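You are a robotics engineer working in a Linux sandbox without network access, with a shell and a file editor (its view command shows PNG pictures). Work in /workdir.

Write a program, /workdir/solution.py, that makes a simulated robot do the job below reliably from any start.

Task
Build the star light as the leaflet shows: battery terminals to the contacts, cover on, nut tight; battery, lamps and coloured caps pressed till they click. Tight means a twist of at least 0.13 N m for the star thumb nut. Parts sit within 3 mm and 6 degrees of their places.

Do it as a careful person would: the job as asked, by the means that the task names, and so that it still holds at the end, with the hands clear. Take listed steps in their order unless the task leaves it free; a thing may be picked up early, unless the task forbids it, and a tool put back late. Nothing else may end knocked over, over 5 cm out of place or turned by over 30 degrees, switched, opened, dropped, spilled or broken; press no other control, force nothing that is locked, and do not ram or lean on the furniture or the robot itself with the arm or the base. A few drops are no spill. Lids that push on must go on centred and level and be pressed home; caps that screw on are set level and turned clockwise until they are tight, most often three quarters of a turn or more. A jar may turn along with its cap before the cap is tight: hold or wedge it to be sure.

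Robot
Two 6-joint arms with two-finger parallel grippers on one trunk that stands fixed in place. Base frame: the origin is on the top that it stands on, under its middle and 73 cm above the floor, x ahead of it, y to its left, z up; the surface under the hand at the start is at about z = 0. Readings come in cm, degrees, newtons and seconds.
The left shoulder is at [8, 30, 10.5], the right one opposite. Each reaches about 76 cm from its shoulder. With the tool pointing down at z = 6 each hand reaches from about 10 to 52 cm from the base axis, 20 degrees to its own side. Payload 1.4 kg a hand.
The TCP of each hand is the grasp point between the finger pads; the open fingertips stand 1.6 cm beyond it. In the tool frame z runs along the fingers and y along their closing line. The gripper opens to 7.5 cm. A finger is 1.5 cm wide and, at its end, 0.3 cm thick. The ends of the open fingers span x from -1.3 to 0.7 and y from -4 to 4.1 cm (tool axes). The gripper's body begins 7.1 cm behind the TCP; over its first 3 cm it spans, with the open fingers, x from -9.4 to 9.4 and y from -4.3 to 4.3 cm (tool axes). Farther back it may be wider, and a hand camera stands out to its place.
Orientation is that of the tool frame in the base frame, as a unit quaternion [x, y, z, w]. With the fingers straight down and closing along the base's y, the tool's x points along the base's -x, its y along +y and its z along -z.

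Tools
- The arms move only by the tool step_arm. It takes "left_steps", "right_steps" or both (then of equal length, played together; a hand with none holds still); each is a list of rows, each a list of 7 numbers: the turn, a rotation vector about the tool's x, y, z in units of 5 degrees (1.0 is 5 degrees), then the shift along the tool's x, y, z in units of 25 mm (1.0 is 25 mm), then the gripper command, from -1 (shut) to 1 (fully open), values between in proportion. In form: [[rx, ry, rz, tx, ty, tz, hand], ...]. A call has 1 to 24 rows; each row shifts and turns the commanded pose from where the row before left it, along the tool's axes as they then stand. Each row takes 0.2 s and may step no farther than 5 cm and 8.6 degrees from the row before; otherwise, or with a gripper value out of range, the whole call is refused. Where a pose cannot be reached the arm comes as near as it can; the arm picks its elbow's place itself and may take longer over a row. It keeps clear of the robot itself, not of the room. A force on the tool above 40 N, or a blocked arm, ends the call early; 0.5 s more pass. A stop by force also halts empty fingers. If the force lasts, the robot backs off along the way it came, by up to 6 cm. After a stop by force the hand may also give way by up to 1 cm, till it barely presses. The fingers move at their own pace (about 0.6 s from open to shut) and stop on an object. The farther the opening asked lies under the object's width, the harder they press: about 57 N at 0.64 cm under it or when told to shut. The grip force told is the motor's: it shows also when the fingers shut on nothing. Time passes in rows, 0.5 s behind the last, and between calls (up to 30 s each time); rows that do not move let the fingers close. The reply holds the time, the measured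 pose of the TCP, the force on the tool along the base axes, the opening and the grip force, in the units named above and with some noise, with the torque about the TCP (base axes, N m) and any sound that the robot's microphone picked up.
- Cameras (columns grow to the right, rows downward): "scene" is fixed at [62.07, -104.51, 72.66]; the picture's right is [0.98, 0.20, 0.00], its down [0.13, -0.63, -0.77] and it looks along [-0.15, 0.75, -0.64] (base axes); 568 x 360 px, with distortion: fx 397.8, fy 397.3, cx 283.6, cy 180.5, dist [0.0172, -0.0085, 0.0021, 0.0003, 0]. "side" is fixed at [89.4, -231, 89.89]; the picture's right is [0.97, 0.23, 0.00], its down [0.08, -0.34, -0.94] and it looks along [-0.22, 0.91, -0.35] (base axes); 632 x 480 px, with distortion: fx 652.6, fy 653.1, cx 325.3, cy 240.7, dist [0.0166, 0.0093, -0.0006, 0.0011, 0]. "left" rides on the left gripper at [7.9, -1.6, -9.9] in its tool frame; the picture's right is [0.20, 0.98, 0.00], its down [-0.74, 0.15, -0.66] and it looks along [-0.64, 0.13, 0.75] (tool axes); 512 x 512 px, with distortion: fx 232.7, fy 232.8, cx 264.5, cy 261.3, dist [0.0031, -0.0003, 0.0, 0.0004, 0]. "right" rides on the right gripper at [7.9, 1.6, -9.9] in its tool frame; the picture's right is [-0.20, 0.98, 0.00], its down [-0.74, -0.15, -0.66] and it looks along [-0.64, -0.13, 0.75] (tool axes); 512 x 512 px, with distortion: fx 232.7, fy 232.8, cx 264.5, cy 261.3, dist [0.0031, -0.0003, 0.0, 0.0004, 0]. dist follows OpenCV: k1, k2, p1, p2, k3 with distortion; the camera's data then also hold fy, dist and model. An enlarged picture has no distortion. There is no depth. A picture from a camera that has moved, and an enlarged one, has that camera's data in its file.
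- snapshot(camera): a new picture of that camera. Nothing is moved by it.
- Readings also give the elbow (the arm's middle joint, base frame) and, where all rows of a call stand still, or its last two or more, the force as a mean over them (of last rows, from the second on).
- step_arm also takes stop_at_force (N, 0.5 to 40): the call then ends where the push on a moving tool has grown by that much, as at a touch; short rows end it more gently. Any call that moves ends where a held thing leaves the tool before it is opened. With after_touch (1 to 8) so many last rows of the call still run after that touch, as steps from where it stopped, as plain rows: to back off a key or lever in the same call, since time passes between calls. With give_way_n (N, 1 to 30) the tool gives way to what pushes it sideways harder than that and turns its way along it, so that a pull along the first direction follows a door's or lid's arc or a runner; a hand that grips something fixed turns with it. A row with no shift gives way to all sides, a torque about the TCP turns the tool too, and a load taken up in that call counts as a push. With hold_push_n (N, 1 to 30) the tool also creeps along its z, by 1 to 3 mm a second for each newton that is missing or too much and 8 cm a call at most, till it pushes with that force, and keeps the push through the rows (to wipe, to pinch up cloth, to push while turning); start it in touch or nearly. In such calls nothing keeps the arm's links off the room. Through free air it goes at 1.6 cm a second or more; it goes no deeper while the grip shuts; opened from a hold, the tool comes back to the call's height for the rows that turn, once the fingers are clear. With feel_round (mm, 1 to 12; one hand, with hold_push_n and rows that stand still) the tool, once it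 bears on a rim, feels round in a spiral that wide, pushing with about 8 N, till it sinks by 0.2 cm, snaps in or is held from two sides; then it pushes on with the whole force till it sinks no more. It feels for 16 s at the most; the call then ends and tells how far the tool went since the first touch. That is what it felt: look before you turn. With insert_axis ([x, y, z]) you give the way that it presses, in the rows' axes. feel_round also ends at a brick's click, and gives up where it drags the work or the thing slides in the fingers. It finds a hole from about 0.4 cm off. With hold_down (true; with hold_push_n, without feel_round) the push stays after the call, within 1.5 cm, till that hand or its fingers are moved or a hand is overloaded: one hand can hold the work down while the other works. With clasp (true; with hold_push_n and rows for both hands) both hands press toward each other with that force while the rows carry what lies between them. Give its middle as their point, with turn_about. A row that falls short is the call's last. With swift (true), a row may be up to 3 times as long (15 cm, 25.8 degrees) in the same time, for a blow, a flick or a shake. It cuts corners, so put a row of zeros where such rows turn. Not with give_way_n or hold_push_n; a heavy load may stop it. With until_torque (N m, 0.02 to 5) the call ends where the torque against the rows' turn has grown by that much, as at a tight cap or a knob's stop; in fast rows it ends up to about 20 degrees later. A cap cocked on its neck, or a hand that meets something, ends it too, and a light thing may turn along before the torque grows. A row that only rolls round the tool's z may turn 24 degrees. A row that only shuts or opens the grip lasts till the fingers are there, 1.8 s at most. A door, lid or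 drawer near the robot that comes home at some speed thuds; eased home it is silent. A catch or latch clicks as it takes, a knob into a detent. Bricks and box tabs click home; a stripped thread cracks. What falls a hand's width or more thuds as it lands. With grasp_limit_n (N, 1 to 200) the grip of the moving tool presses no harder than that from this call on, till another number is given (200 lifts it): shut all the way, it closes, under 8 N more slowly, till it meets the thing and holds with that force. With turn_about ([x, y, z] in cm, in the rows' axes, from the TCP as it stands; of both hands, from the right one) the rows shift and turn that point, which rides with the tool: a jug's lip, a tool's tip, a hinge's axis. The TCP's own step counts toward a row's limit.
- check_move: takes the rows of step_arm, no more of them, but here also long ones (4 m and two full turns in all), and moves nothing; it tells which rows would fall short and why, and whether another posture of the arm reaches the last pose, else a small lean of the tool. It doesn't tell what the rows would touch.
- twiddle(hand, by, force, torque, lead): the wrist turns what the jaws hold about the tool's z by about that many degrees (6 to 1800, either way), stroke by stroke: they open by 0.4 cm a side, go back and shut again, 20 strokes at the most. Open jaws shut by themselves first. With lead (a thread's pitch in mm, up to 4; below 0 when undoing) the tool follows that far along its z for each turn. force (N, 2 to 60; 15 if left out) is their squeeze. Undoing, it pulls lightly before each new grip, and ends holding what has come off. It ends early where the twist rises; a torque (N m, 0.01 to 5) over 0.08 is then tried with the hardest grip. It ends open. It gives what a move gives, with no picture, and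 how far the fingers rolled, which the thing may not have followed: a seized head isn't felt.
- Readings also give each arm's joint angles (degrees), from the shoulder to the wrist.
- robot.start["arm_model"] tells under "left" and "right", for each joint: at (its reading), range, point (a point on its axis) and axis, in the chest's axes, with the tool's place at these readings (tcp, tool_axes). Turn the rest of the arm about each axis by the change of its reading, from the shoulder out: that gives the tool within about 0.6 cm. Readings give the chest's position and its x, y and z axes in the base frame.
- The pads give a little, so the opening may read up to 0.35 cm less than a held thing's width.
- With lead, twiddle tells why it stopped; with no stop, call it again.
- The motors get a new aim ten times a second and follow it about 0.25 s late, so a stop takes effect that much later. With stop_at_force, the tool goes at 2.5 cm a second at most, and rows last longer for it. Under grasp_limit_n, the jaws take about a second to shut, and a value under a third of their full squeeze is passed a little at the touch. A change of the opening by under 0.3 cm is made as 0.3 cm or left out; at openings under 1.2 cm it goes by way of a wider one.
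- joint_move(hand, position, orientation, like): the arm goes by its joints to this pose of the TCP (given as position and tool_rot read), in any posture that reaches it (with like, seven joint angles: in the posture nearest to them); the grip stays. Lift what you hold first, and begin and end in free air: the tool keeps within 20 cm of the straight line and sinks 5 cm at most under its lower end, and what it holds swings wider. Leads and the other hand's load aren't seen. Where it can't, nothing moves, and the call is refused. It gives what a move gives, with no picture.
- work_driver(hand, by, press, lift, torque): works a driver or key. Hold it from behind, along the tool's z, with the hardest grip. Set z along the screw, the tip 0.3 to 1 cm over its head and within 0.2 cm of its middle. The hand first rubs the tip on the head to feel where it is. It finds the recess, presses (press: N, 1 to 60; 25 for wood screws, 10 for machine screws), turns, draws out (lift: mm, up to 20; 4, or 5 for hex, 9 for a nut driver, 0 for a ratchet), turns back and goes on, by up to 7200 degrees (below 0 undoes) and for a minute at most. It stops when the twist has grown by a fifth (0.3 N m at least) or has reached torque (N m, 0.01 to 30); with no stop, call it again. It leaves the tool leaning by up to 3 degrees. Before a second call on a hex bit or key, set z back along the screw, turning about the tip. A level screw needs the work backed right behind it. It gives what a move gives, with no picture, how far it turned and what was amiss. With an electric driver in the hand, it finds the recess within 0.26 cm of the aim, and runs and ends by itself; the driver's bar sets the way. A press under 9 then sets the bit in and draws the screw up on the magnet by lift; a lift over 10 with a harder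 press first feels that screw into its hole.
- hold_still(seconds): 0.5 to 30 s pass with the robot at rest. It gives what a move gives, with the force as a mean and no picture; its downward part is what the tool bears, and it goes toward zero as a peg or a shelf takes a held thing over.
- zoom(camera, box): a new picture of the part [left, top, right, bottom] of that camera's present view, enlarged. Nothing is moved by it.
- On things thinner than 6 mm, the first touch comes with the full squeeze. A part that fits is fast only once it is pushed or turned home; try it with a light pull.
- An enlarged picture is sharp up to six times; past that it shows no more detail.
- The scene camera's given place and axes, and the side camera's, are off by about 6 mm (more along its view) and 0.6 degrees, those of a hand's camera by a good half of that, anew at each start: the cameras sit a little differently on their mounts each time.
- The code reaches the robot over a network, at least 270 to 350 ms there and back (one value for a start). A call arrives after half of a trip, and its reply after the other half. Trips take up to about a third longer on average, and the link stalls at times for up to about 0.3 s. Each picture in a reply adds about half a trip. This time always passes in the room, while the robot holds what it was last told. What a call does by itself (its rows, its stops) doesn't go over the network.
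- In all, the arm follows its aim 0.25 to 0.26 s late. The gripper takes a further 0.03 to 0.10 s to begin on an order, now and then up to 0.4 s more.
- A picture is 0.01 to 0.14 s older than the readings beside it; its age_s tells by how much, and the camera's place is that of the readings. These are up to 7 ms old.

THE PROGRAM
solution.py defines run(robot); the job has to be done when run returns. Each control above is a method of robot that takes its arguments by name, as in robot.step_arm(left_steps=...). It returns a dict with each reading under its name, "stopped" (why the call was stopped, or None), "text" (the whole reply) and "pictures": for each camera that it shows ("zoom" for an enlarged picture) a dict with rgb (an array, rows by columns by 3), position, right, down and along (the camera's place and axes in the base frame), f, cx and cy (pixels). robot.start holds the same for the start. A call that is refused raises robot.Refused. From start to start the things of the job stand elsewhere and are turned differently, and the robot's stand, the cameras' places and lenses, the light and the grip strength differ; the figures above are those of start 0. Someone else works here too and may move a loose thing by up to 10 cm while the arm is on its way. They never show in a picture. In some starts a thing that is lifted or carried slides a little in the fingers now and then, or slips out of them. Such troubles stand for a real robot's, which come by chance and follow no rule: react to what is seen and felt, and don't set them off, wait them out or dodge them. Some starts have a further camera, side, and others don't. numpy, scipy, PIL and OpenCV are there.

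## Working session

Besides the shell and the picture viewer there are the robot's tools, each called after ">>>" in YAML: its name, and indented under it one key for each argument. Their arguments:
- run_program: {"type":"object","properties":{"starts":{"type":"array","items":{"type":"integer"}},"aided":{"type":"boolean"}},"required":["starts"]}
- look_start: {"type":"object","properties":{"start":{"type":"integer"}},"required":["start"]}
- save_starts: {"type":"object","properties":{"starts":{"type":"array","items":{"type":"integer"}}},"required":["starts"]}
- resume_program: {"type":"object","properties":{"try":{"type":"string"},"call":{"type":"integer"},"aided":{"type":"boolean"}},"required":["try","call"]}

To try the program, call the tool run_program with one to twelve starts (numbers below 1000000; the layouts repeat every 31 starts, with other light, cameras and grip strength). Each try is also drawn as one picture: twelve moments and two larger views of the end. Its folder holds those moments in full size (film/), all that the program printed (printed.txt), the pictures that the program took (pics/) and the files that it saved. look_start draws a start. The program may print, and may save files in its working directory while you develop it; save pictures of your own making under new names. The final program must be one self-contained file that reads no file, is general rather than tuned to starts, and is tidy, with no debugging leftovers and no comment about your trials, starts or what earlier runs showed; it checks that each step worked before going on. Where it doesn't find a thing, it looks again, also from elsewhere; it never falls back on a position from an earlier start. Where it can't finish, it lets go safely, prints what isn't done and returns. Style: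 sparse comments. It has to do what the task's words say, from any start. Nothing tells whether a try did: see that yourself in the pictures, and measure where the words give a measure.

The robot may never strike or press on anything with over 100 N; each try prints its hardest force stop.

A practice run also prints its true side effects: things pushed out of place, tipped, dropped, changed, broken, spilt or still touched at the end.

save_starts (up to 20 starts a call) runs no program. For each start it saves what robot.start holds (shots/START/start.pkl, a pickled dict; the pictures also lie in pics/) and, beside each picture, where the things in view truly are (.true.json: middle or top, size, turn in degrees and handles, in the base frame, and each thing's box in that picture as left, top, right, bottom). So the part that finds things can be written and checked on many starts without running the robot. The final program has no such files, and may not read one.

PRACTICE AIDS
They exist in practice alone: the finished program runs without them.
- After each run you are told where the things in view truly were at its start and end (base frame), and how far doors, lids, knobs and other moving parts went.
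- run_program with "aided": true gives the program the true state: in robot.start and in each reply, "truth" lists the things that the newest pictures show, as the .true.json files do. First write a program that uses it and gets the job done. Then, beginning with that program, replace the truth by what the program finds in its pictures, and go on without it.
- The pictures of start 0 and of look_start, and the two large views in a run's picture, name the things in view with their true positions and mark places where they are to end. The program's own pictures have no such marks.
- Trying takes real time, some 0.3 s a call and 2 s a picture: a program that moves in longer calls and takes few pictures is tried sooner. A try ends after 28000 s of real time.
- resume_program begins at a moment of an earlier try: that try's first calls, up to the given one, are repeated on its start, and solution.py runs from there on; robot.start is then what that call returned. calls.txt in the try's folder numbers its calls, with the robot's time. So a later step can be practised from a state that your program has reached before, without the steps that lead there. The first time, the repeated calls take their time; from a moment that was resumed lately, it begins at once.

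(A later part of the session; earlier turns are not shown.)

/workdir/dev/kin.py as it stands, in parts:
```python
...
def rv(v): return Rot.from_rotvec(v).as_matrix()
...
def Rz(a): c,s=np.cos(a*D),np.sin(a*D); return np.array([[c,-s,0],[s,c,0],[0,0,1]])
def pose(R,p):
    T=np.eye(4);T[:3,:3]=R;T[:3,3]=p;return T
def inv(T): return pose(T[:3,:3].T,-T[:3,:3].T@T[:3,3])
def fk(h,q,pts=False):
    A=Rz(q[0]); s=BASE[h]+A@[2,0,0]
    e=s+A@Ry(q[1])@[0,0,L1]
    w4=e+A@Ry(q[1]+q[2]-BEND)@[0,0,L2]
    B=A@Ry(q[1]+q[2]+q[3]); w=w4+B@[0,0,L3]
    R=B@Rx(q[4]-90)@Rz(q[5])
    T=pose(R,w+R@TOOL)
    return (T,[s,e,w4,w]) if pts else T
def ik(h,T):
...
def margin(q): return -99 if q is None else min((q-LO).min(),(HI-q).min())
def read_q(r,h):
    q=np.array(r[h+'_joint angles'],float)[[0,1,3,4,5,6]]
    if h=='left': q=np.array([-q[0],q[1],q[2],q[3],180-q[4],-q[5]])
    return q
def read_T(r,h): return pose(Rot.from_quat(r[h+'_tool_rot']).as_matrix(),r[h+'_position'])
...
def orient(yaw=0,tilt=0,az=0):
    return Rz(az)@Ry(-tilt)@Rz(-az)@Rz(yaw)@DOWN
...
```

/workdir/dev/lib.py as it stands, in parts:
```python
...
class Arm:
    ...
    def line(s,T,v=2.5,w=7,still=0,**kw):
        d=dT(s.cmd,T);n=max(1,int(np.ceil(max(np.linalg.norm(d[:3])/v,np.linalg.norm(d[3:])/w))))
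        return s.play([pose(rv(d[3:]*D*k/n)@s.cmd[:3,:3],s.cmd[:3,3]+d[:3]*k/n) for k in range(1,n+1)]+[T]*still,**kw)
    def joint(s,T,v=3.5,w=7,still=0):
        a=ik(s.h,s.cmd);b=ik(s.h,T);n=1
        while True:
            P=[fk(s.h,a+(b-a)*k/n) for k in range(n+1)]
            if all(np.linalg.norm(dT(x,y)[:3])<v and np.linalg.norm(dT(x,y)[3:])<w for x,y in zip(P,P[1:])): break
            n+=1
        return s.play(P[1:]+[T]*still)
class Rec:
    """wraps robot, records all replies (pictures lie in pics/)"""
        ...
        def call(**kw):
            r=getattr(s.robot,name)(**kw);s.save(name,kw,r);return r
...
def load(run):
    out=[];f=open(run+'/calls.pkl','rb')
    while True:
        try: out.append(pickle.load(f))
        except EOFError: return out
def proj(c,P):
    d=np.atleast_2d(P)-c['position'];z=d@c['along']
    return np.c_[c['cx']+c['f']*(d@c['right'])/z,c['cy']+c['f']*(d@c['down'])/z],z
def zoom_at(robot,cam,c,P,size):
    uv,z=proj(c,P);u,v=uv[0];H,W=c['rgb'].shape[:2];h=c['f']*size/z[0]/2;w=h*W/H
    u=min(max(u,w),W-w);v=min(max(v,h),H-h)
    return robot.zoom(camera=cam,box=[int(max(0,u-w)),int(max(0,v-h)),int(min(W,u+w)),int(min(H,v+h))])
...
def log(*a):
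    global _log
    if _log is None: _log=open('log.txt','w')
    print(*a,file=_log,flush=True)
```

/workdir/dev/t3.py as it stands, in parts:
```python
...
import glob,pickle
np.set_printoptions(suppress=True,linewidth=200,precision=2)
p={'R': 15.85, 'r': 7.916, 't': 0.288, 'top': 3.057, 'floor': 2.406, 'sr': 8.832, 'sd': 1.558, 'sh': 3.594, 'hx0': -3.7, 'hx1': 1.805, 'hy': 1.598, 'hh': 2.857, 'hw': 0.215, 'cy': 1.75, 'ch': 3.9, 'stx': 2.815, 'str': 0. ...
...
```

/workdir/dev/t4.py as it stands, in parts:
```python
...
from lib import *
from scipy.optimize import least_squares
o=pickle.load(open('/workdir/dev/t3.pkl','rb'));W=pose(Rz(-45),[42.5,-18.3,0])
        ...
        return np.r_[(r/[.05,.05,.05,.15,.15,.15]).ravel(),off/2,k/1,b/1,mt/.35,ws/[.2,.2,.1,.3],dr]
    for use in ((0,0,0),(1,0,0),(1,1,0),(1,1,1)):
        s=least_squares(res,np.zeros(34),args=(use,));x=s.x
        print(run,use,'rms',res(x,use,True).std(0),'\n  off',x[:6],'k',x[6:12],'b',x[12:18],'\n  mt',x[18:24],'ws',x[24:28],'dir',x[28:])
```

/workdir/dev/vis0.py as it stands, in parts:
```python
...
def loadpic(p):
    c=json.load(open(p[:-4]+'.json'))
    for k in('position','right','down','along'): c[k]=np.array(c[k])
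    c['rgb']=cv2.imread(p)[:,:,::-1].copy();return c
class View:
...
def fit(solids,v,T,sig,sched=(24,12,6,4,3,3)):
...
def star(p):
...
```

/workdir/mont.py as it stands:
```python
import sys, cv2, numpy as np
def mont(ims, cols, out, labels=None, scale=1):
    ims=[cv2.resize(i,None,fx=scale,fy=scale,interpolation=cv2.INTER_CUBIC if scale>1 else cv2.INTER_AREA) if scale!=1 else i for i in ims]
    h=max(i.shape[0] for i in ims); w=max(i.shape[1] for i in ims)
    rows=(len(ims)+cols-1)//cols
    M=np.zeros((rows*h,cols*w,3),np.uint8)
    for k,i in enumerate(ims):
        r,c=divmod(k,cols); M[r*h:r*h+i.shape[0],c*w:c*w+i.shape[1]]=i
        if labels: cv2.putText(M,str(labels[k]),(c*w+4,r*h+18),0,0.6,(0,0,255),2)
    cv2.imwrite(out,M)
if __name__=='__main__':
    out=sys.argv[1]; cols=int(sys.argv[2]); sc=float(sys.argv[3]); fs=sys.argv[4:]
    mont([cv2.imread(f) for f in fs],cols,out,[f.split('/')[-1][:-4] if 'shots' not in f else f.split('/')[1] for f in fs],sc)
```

```bash
cd /workdir
cat > solution.py <<'E'
import sys; sys.path.insert(0,'/workdir/dev')
from lib import *
def run(robot):
    truth=robot.start['truth']
    robot=Rec(robot)
    a=Arm(robot,'right');sc=robot.start['pictures']['scene'];l=Arm(robot,'left')
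    T=l.cmd.copy();T[2,3]+=10;l.line(T);l.joint(pose(orient(40),[25,45,25]))
    P=np.array([42,-45,30.]);d=P-sc['position'];d/=np.linalg.norm(d)
    a.joint(pose(orient(0),[35,-35,20]))
    for ax in (0,1):
        best=None
        for sg in (1,-1):
            for an in range(0,360,10):
                u=np.cross(d,[0,0,1]);u/=np.linalg.norm(u);z=rv(d*an*D)@u
                R=np.c_[sg*d,np.cross(z,sg*d),z] if ax==0 else np.c_[np.cross(sg*d,z),sg*d,z]
                m=margin(ik('right',pose(R,P)))
                if best is None or m>best[0]: best=(m,R)
        log(best)
        for g in (1,-1):
            a.g=g;a.joint(pose(best[1],P),still=5)
            zoom_at(robot,'scene',sc,P-5*best[1][:,2],22);zoom_at(robot,'scene',sc,P-1*best[1][:,2],9)
    a.g=1;a.joint(pose(orient(0),[35,-35,20]))
    # parts close up
    for t in truth:
        if t['name'] in('star battery cover','block battery','star thumb nut','push-in lamp','pink lamp cap','blue lamp cap'):
            C=np.array(t['centre'],float);az=np.arctan2(C[1]+30,C[0]-6)/D
            if t['name']=='push-in lamp' and not 15<C[0]<31: continue
            for yaw in (-45,45):
                R=orient(az+yaw,0);T=pose(R,C-R@[-.64,-.13,.75]*23-R@[7.9,1.6,-9.9])
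                if margin(ik('right',T))<2: continue
                a.joint(T,still=3);c=robot.snapshot(camera='right')['pictures']['right']
                zoom_at(robot,'right',c,C,max(t['size'])+5);log(t,robot.n)
E
```

```text
(no output)
```

>>> run_program:
  starts: [20]
  aided: true

```text
start 20: the program ran to its end; ended at 102 s after 59 calls; force stops 0; side effects: none; picture: runs/007_start20/film.png
truly, at the start (base frame, cm): star battery cover middle [21.1, -2.7, 2.1], turned -69.0 degrees; block battery middle [21.3, 9.9, 1.5], turned -57.0 degrees; star thumb nut middle [19.9, -12.8, 1.6], turned -132.0 degrees; push-in lamp middle [14.4, -10.2, 1.7], turned -61.0 degrees; red lamp cap middle [64.4, -28.8, 2.8], turned 166.0 degrees; push-in lamp middle [26.6, 10.4, 1.7], turned -55.0 degrees; green lamp cap middle [75.0, -45.9, 1.9], turned 48.0 degrees; push-in lamp middle [29.9, -4.4, 1.7], turned 28.0 degrees; yellow lamp cap middle [72.9, -32.6, 2.8], turned -81.0 degrees; push-in lamp middle [6.4, 0.1, 0.8], turned 156.0 degrees; blue lamp cap middle [56.5, -43.3, 2.8], turned -61.0 degrees; push-in lamp middle [17.6, -7.4, 1.7], turned -22.0 degrees; pink lamp cap middle [48.5, -42.3, 2.8], turned 161.0 degrees; kraft party bag middle [43.3, 20.9, 5.9]; star light case middle [43.6, -17.2, 3.3], turned -45.0 degrees; star light kit board middle [43.3, -17.5, 1.1], turned -45.0 degrees
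truly, at the end (base frame, cm): star battery cover middle [21.1, -2.7, 2.1], turned -69.0 degrees; block battery middle [21.3, 9.9, 1.5], turned -57.0 degrees; star thumb nut middle [19.9, -12.8, 1.6], turned -132.0 degrees; push-in lamp middle [14.4, -10.2, 1.7], turned -61.0 degrees; red lamp cap middle [64.4, -28.8, 2.8], turned 166.0 degrees; push-in lamp middle [26.6, 10.4, 1.7], turned -55.0 degrees; green lamp cap middle [75.0, -45.9, 1.9], turned 48.0 degrees; push-in lamp middle [29.9, -4.4, 1.7], turned 28.0 degrees; yellow lamp cap middle [72.9, -32.6, 2.8], turned -81.0 degrees; push-in lamp middle [6.4, 0.1, 0.8], turned 156.0 degrees; blue lamp cap middle [56.5, -43.3, 2.8], turned -61.0 degrees; push-in lamp middle [17.6, -7.4, 1.7], turned -22.0 degrees; pink lamp cap middle [48.5, -42.3, 2.8], turned 161.0 degrees; star light case middle [43.6, -17.2, 3.3], turned -45.0 degrees; favour box middle [10.5, 58.1, 3.3], turned 50.0 degrees; star light kit board middle [43.3, -17.5, 1.1], turned -45.0 degrees
```

```bash
cd /workdir; cat runs/007_start20/log.txt | cut -c1-170; Z=($(ls runs/007_start20/pics/*zoom.png)); echo ${#Z[@]}; python3 mont.py view/a.png 3 1 ${Z[0]} ${Z[1]} ${Z[3]} ${Z[4]} ${Z[5]} ${Z[7]}; python3 mont.py view/b.png 5 0.7 ${Z[@]:8}
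```

```text
(np.float64(63.31927974052809), array([[-0.35, -0.18,  0.92],
       [-0.67,  0.74, -0.11],
       [-0.66, -0.65, -0.38]]))
(np.float64(60.50514358745417), array([[-0.02,  0.35,  0.94],
       [ 0.71,  0.67, -0.23],
       [-0.71,  0.66, -0.26]]))
{'name': 'star battery cover', 'centre': [21.1, -2.7, 2.1], 'size': [8.0, 4.0, 2.3], 'yaw': -69.0, 'tilt': 0, 'foot_top_z': [0.9, 3.2]} 20
{'name': 'star battery cover', 'centre': [21.1, -2.7, 2.1], 'size': [8.0, 4.0, 2.3], 'yaw': -69.0, 'tilt': 0, 'foot_top_z': [0.9, 3.2]} 23
{'name': 'block battery', 'centre': [21.3, 9.9, 1.5], 'size': [4.8, 2.6, 1.7], 'yaw': -57.0, 'tilt': 16, 'foot_top_z': [0.0, 3.1]} 26
{'name': 'block battery', 'centre': [21.3, 9.9, 1.5], 'size': [4.8, 2.6, 1.7], 'yaw': -57.0, 'tilt': 16, 'foot_top_z': [0.0, 3.1]} 29
{'name': 'star thumb nut', 'centre': [19.9, -12.8, 1.6], 'size': [2.4, 2.4, 1.4], 'yaw': -132.0, 'tilt': 0, 'foot_top_z': [0.9, 2.3]} 32
{'name': 'star thumb nut', 'centre': [19.9, -12.8, 1.6], 'size': [2.4, 2.4, 1.4], 'yaw': -132.0, 'tilt': 0, 'foot_top_z': [0.9, 2.3]} 35
{'name': 'push-in lamp', 'centre': [26.6, 10.4, 1.7], 'size': [1.6, 1.6, 3.0], 'yaw': -55.0, 'tilt': 90, 'foot_top_z': [0.7, 2.6]} 38
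{'name': 'push-in lamp', 'centre': [26.6, 10.4, 1.7], 'size': [1.6, 1.6, 3.0], 'yaw': -55.0, 'tilt': 90, 'foot_top_z': [0.7, 2.6]} 41
{'name': 'push-in lamp', 'centre': [29.9, -4.4, 1.7], 'size': [1.6, 1.6, 3.0], 'yaw': 28.0, 'tilt': 90, 'foot_top_z': [0.7, 2.6]} 44
{'name': 'push-in lamp', 'centre': [29.9, -4.4, 1.7], 'size': [1.6, 1.6, 3.0], 'yaw': 28.0, 'tilt': 90, 'foot_top_z': [0.7, 2.6]} 47
{'name': 'push-in lamp', 'centre': [17.6, -7.4, 1.7], 'size': [1.6, 1.6, 3.0], 'yaw': -22.0, 'tilt': 90, 'foot_top_z': [0.7, 2.6]} 50
{'name': 'push-in lamp', 'centre': [17.6, -7.4, 1.7], 'size': [1.6, 1.6, 3.0], 'yaw': -22.0, 'tilt': 90, 'foot_top_z': [0.7, 2.6]} 53
{'name': 'pink lamp cap', 'centre': [48.5, -42.3, 2.8], 'size': [3.9, 3.7, 4.6], 'yaw': 161.0, 'tilt': 90, 'foot_top_z': [0.9, 4.6]} 57
{'name': 'pink lamp cap', 'centre': [48.5, -42.3, 2.8], 'size': [3.9, 3.7, 4.6], 'yaw': 161.0, 'tilt': 90, 'foot_top_z': [0.9, 4.6]} 60
22
```

View /workdir/view/a.png

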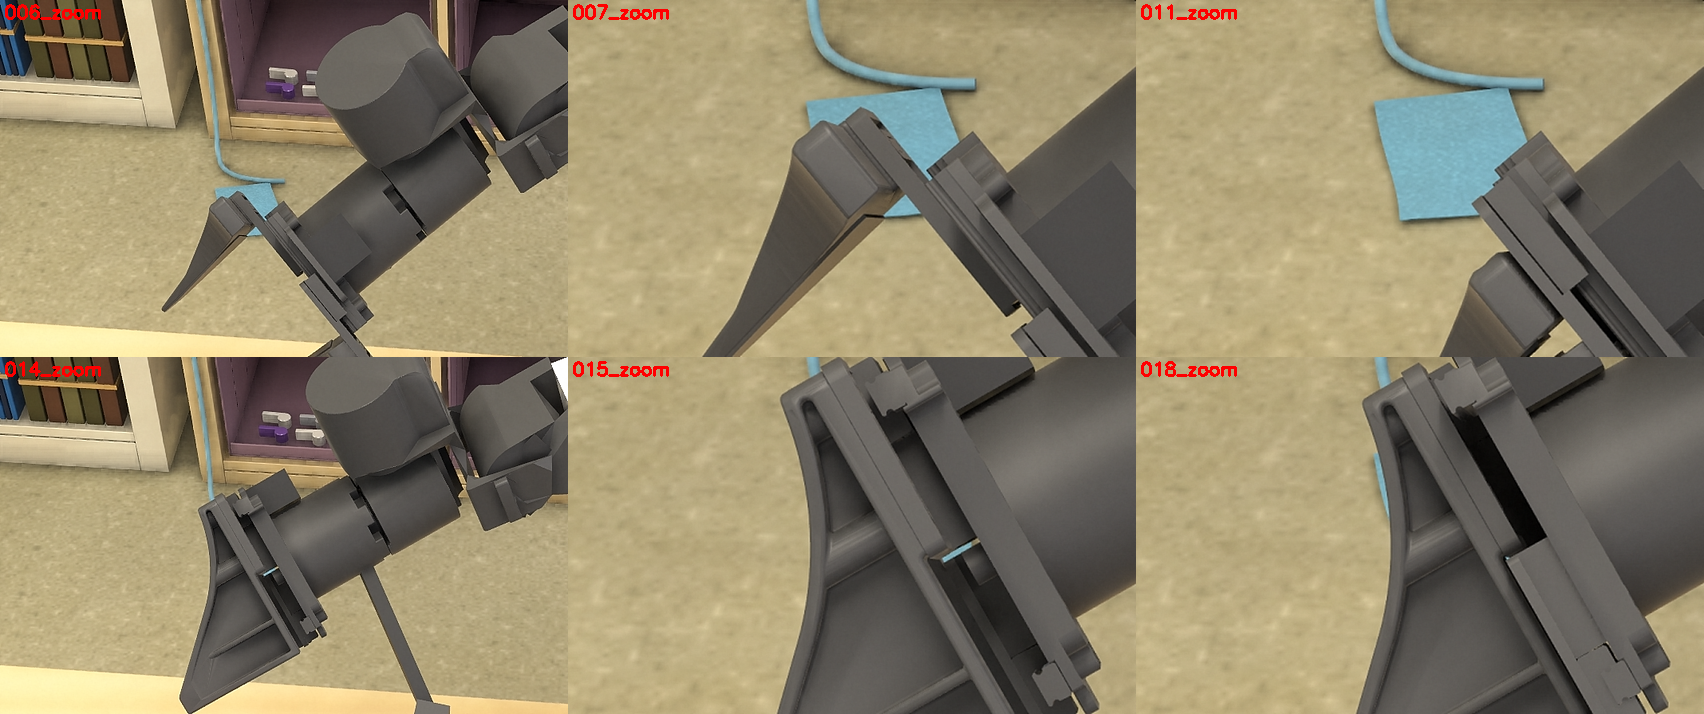

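View /workdir/view/b.png

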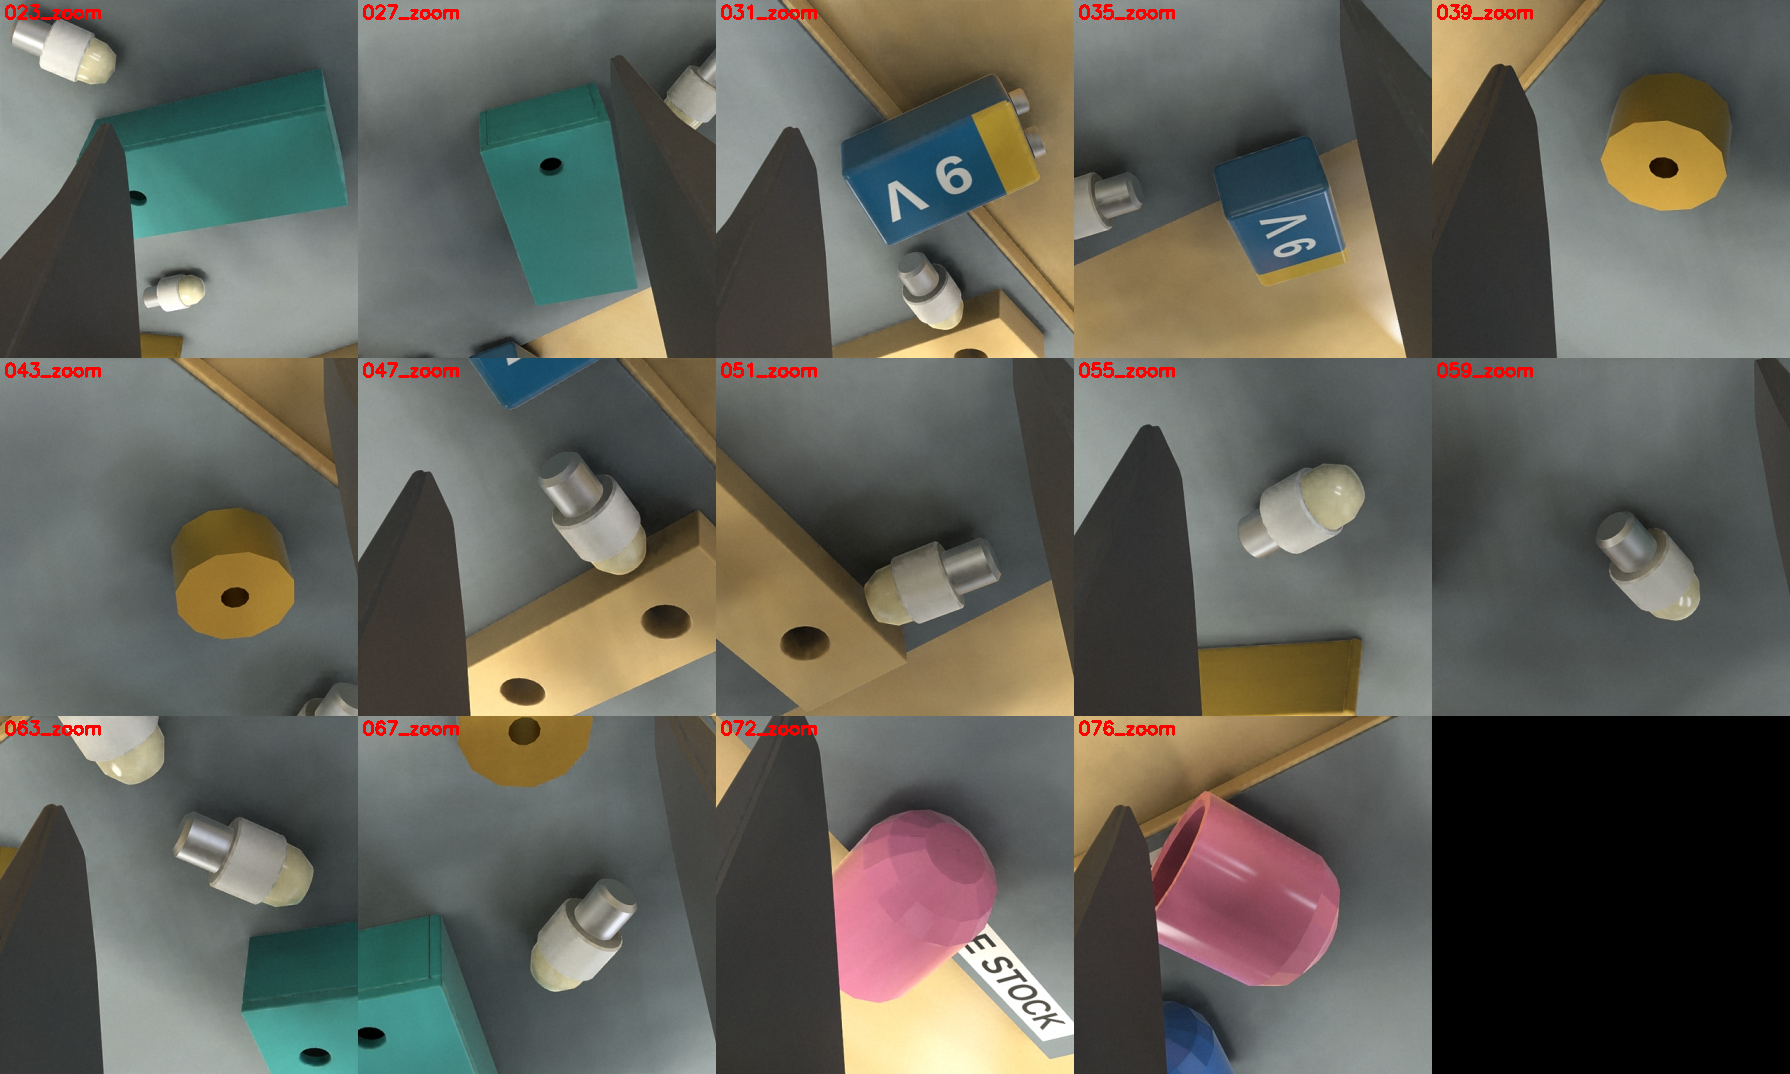

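```bash
cd /workdir; cat > dev/t5.py <<'E'
import sys;sys.path[:0]=['/workdir/dev','/workdir']
from ba import *
from lib import load,read_T
from mont import mont
import glob
p={'R': 15.85, 'r': 7.93, 't': 0.308, 'top': 3.017, 'floor': 2.354, 'sr': 8.831, 'sd': 1.566, 'sh': 3.51, 'hx0': -3.7, 'hx1': 1.824, 'hy': 1.61, 'hh': 2.722, 'hw': 0.244, 'cy': 1.75, 'ch': 3.9, 'stx': 2.802, 'str': 0.244, 'ly': -6.573, 'lw': 1.398, 'lh': 0.745, 'hole': 0.5, 'ch1': 0.148}
W=pose(Rz(-45-.13),[42.5-.91,-18.3-.21,0.08])
v=View(loadpic('runs/006_start20/pics/132_zoom.png'));T,_=fit(star(p),v,inv(W)@v.T,np.array([1.5,1.5,1.5,.5,.5,1]),(60,24,12,12,6,4));Tc=W@T
calls=load('runs/007_start20');Z=[c for c in calls if c[1]=='zoom'];F=sorted(glob.glob('runs/007_start20/pics/*zoom.png'))
off=np.array([0.58,-0.15,0.63,1.68,2.26,0.69]);ims=[]
for k,ax,val in((0,0,0),(4,1,None),(6,1,0.3)):
    r=[c for c in calls[:Z[k][0]] if c[1]=='step_arm'][-1][3];Tt=fk('right',ik('right',read_T(r,'right'))+off);v=View(loadpic(F[k]))
    cam=inv(Tt)@Tc
    if val is None: val=4*np.sign(cam[1,3])
    a,z=np.meshgrid(np.arange(-12,11,.04),np.arange(-21,3,.04))
    P=np.stack([a*0+val,a,z],-1) if ax==0 else np.stack([a,a*0+val,z],-1)
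    uv=v.proj(P,cam).astype(np.float32);im=cv2.remap(v.rgb[:,:,::-1].copy(),uv[...,0],uv[...,1],cv2.INTER_CUBIC)
    im=np.clip(im*1.4,0,255).astype(np.uint8)
    for g in range(-12,11): im[::4,(g+12)*25]=(0,0,255) if g%5==0 else (255,200,0)
    for g in range(-21,3): im[(g+21)*25,::4]=(0,0,255) if g%5==0 else (255,200,0)
    ims.append(im)
mont(ims,3,'view/a.png')
E
python3 dev/t5.py
```

```text
(no output)
```

View /workdir/view/a.png

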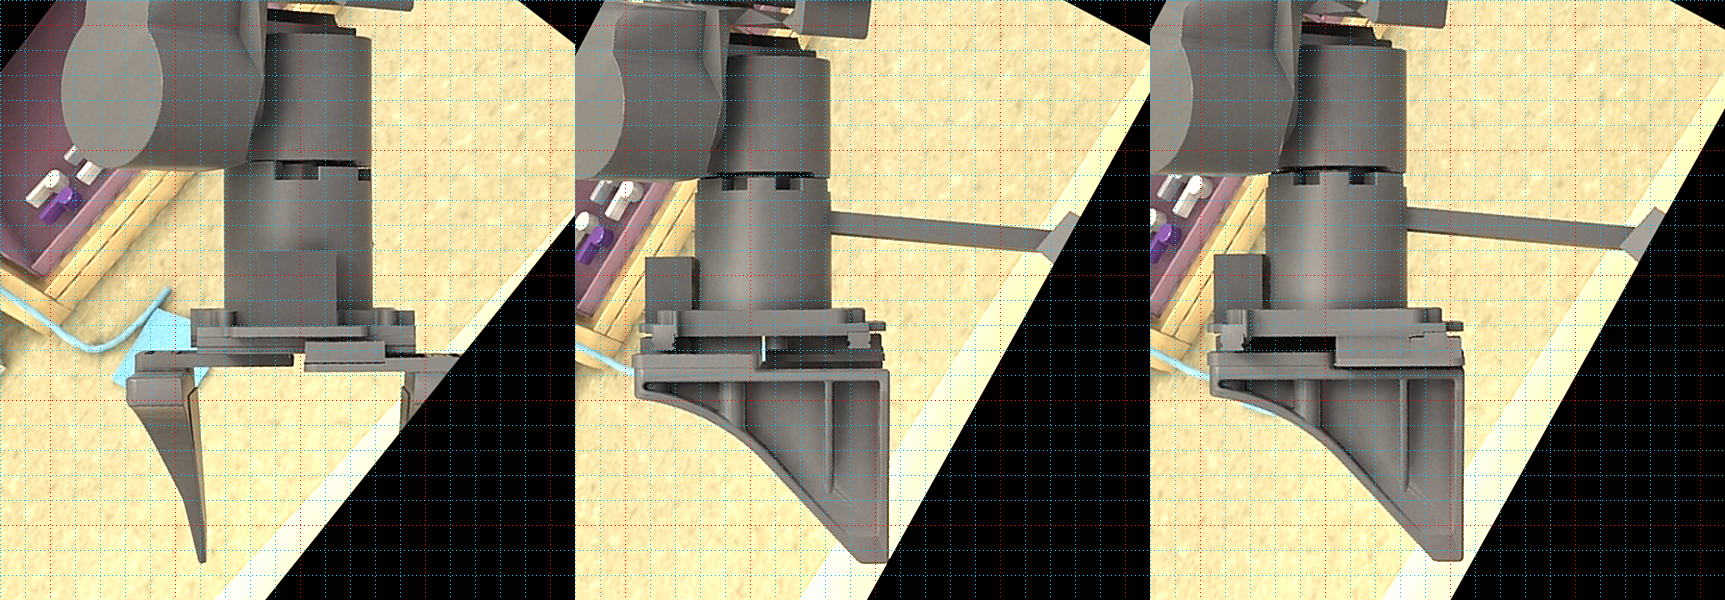

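```bash
cd /workdir
export OMP_NUM_THREADS=1 OPENBLAS_NUM_THREADS=1; cat > dev/t6.py <<'E'
import sys;sys.path[:0]=['/workdir/dev','/workdir']
from ba import *
from mont import mont
import glob
np.set_printoptions(suppress=True,linewidth=200,precision=1)
p={'R': 15.85, 'r': 7.93, 't': 0.308, 'top': 3.017, 'floor': 2.354, 'sr': 8.831, 'sd': 1.566, 'sh': 3.51, 'hx0': -3.7, 'hx1': 1.824, 'hy': 1.61, 'hh': 2.722, 'hw': 0.244, 'cy': 1.75, 'ch': 3.9, 'stx': 2.802, 'str': 0.244, 'ly': -6.573, 'lw': 1.398, 'lh': 0.745, 'hole': 0.5, 'ch1': 0.148}
ims=[]
for s in range(31):
    if s==5: continue
    c={13:(40,-20.8),27:(40,-20.8),28:(40,-20.8),17:(36.5,-24.3)}.get(s,(43.6,-17.2));W=pose(Rz(-45),[c[0]-1.75,c[1]-1.3,0])
    bag=[t for f in glob.glob(f'shots/{s}/pics/*.true.json') for t in json.load(open(f))['things'] if 'bag' in t['name']]
    if bag and s%2==0: print(s,((np.array(bag[0]['corners'])-W[:3,3])@W[:3,:3])[:,:2].ravel(),bag[0]['top_z'])
    if s in(10,19,26,32,14,9):
        v=View(loadpic(f'shots/{s}/pics/000_scene.png'));T,i=fit(star(p),v,inv(W)@v.T,np.array([1,1,1,.5,.5,.5]),(12,12,6,4,3))
        x,y=np.meshgrid(np.arange(-62,62,.15),np.arange(48,-42,-.15));uv=v.proj(np.stack([x,y,x*0+.4],-1),T).astype(np.float32)
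        im=cv2.remap(v.rgb[:,:,::-1].copy(),uv[...,0],uv[...,1],cv2.INTER_CUBIC)
        for g in range(-60,61,10): im[::3,int((g+62)/.15)]=(0,0,255) if g==0 else (255,0,0)
        for g in range(-40,41,10): im[int((48-g)/.15),::3]=(0,0,255) if g==0 else (255,0,0)
        ims.append(im)
mont([ims[k] for k in (0,1,2,4)],2,'view/a.png')
E
python3 dev/t6.py
```

```text
0 [-32.2  32.7 -29.7  24.7 -17.1  27.6 -19.3  36.4] 13.5
2 [-32.1  32.8 -29.8  24.6 -17.1  27.5 -19.3  36.2] 13.4
4 [-33.6  32.8 -31.9  24.5 -19.2  27.2 -20.9  35.5] 13.1
6 [-34.2  32.8 -30.7  25.3 -18.6  30.8 -22.1  38.6] 13.7
8 [-30.2  34.2 -30.2  25.7 -17.1  25.7 -17.1  34.2] 13.1
10 [-35.   32.  -31.1  25.1 -18.5  31.4 -22.5  39. ] 14.4
12 [-33.9  33.1 -31.   25.1 -18.8  29.6 -21.7  37.7] 13.1
14 [-34.8  31.9 -30.4  25.2 -18.5  32.4 -23.   39.6] 14.4
16 [-30.2  34.2 -30.2  25.7 -17.1  25.7 -17.1  34.2] 13.1
18 [-34.5  32.4 -32.1  25.  -17.9  29.5 -20.8  37.5] 15.2
20 [-33.3  33.2 -33.3  24.6 -20.3  24.6 -20.3  33.1] 13.1
22 [-34.3  32.9 -31.1  25.  -19.   29.7 -22.1  37.6] 13.1
24 [-34.8  32.  -31.2  25.2 -18.   31.2 -21.7  38.9] 14.9
26 [-35.1  31.8 -31.   25.  -18.3  31.9 -22.6  39.2] 14.7
28 [-30.2  34.3 -30.2  25.8 -17.1  25.8 -17.1  34.3] 13.1
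30 [-34.8  32.7 -31.4  24.9 -19.4  29.9 -22.8  37.7] 13.1
```

View /workdir/view/a.png

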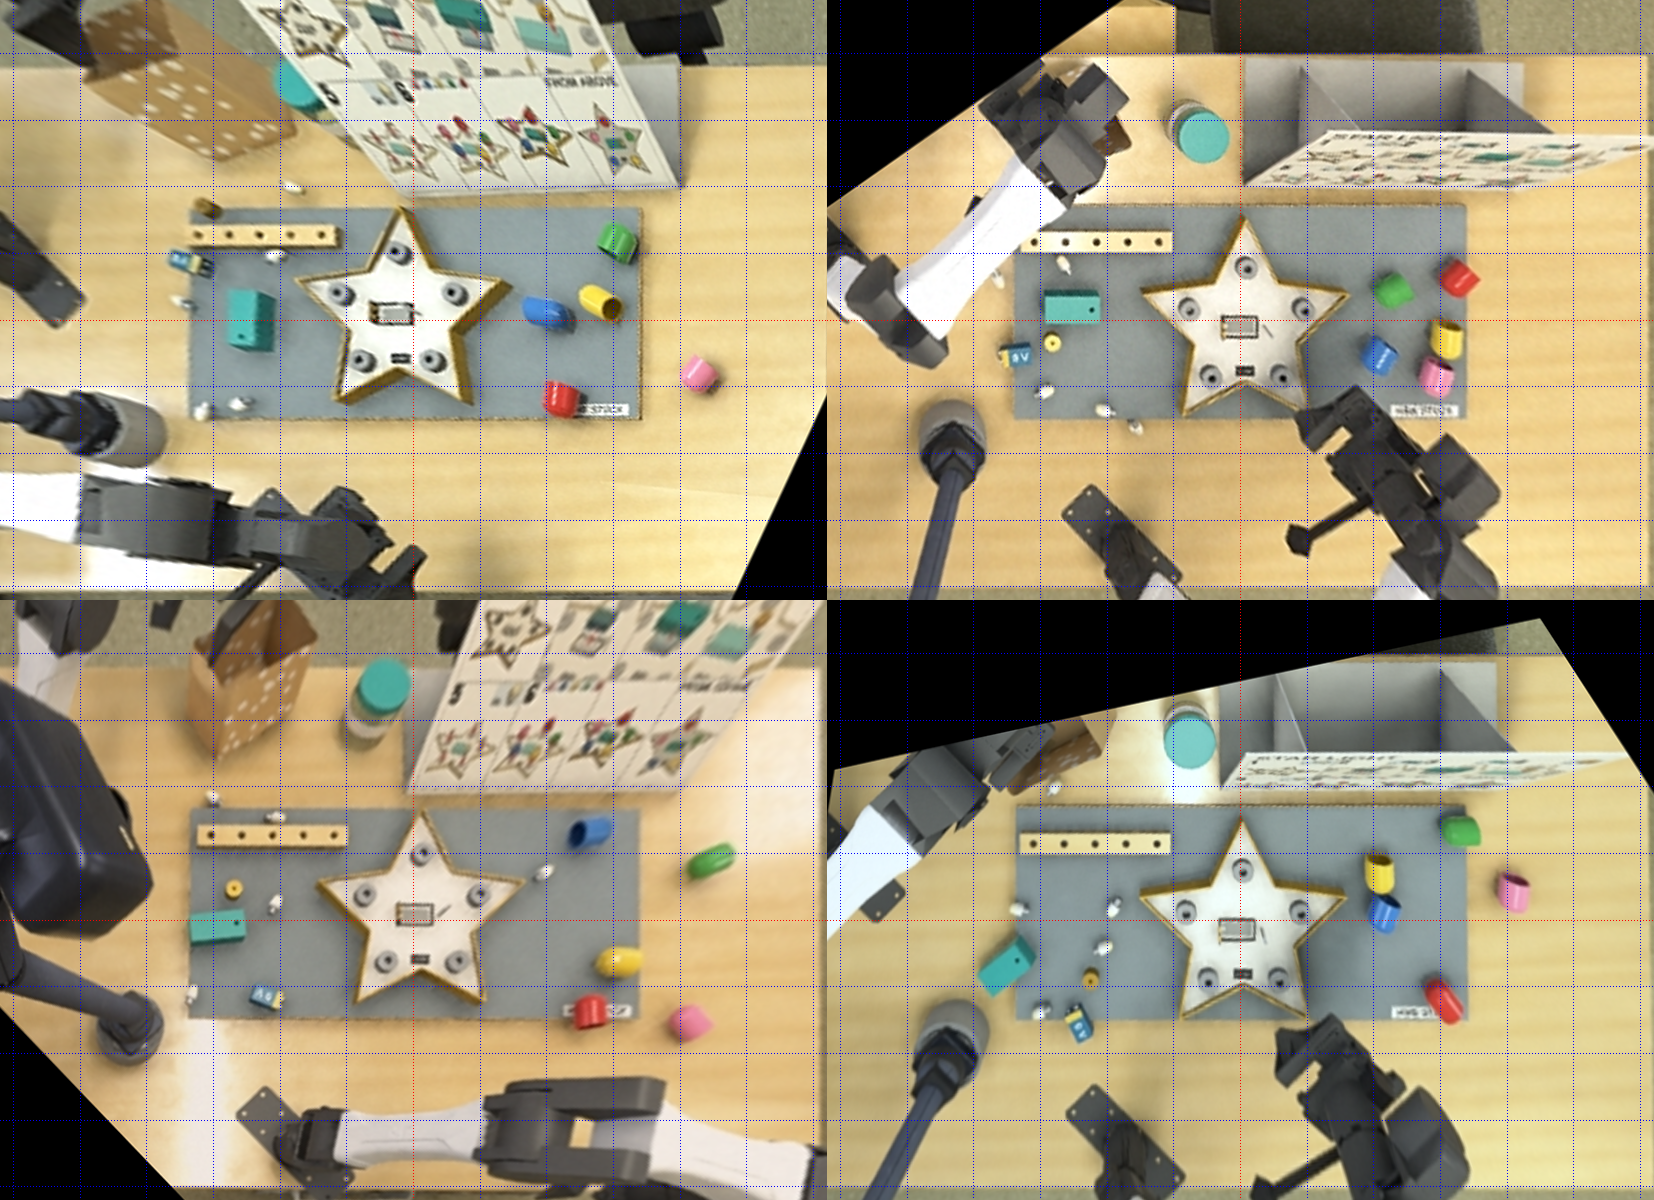

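```bash
cd /workdir
export OMP_NUM_THREADS=1 OPENBLAS_NUM_THREADS=1; python3 - <<'E'
import re
s=open('dev/t4.py').read()
s=s.replace("    for use in ((0,0,0),(1,0,0),(1,1,0),(1,1,1)):\n","""    Qc=np.array(Q);Qt=np.array([ik('right',t) for t in Tt]);Qj=np.array([read_q(r,'right') for r in mv])
    print('sd c-t',(Qc-Qt).std(0),'c-j',(Qc-Qj).std(0),'t-j',(Qt-Qj).std(0),'mean t-j',(Qt-Qj).mean(0))
    print(np.mean([inv(fk('right',q))@t for q,t in zip(Qj,Tt)],0)[:3,3],np.std([inv(fk('right',q))@t for q,t in zip(Qj,Tt)],0)[:3,3], M.round(4))
    for use,Q in (((0,0,0),Qc),((0,0,0),Qt),((0,0,0),Qj),((0,0,0),(Qc+Qt+Qj)/3),((1,0,1),Qc),((1,0,1),Qj),((1,0,1),(Qc+Qt+Qj)/3)):
""").replace(",'\\n  off',x[:6],'k',x[6:12],'b',x[12:18],'\\n  mt',x[18:24],'ws',x[24:28],'dir',x[28:])",",x[6:12],x[28:])").replace("precision=2","precision=3")
s=s.replace("from scipy","np.set_printoptions(precision=3)\nfrom scipy",1)
exec(s)
E
```

```text
['stopped', 'text', 'taken', 'pictures']
mount sd [0.055 0.055 0.024]
sd c-t [0.068 0.075 0.121 0.077 0.074 0.125] c-j [0.075 0.085 0.134 0.066 0.066 0.114] t-j [0.063 0.057 0.07  0.06  0.06  0.082] mean t-j [-0.012 -0.028 -0.131  0.159  0.001 -0.016]
[-0.     0.004 -0.073] [0.021 0.022 0.021] [[-0.204 -0.738 -0.643  7.873]
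 [ 0.979 -0.154 -0.134  1.658]
 [-0.001 -0.657  0.754 -9.911]
 [ 0.     0.     0.     1.   ]]
006_start3 (0, 0, 0) rms [0.052 0.051 0.038 0.142 0.14  0.138] [ 0. -0.  0. -0.  0.  0.] [0. 0. 0. 0. 0. 0.]
006_start3 (0, 0, 0) rms [0.055 0.054 0.037 0.14  0.141 0.16 ] [-0. -0.  0.  0. -0. -0.] [0. 0. 0. 0. 0. 0.]
006_start3 (0, 0, 0) rms [0.059 0.06  0.039 0.13  0.136 0.153] [-0. -0.  0.  0.  0. -0.] [0. 0. 0. 0. 0. 0.]
006_start3 (0, 0, 0) rms [0.054 0.054 0.036 0.135 0.135 0.144] [-0. -0.  0.  0. -0.  0.] [0. 0. 0. 0. 0. 0.]
006_start3 (1, 0, 1) rms [0.038 0.035 0.03  0.128 0.11  0.103] [-0.     0.008  0.09   0.29  -0.059 -0.523] [-0.095 -0.035 -0.003 -0.04  -0.071 -0.048]
006_start3 (1, 0, 1) rms [0.047 0.046 0.03  0.118 0.114 0.122] [-0.     0.01   0.059  0.321 -0.012 -0.513] [-0.099 -0.04  -0.02  -0.043 -0.06  -0.021]
006_start3 (1, 0, 1) rms [0.041 0.038 0.026 0.121 0.112 0.11 ] [-0.     0.01   0.081  0.303 -0.05  -0.542] [-0.097 -0.039 -0.009 -0.041 -0.063 -0.03 ]
['stopped', 'text', 'taken', 'pictures']
mount sd [0.057 0.041 0.018]
sd c-t [0.067 0.086 0.101 0.077 0.07  0.097] c-j [0.094 0.096 0.098 0.081 0.055 0.112] t-j [0.052 0.064 0.072 0.069 0.052 0.091] mean t-j [ 0.001 -0.018 -0.138  0.167  0.01  -0.004]
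[-0.003  0.    -0.071] [0.019 0.024 0.023] [[-0.203 -0.738 -0.643  7.91 ]
 [ 0.979 -0.153 -0.134  1.657]
 [ 0.    -0.657  0.754 -9.924]
 [ 0.     0.     0.     1.   ]]
006_start20 (0, 0, 0) rms [0.053 0.052 0.047 0.137 0.126 0.146] [ 0. -0. -0.  0.  0.  0.] [0. 0. 0. 0. 0. 0.]
006_start20 (0, 0, 0) rms [0.053 0.057 0.04  0.148 0.131 0.175] [ 0. -0.  0. -0. -0.  0.] [0. 0. 0. 0. 0. 0.]
006_start20 (0, 0, 0) rms [0.056 0.061 0.044 0.142 0.121 0.176] [-0. -0. -0.  0.  0. -0.] [0. 0. 0. 0. 0. 0.]
006_start20 (0, 0, 0) rms [0.053 0.055 0.042 0.139 0.123 0.16 ] [ 0. -0. -0. -0. -0.  0.] [0. 0. 0. 0. 0. 0.]
006_start20 (1, 0, 1) rms [0.045 0.038 0.034 0.115 0.099 0.098] [ 0.    -0.006 -0.073  0.41  -0.05  -0.283] [-0.107 -0.044 -0.007 -0.035 -0.079 -0.021]
006_start20 (1, 0, 1) rms [0.048 0.047 0.03  0.129 0.098 0.125] [ 0.    -0.001 -0.052  0.355 -0.101 -0.331] [-0.115 -0.049 -0.004 -0.032 -0.068  0.002]
006_start20 (1, 0, 1) rms [0.044 0.039 0.028 0.122 0.098 0.109] [-0.    -0.005 -0.057  0.381 -0.122 -0.329] [-0.112 -0.042 -0.005 -0.035 -0.075 -0.004]
```

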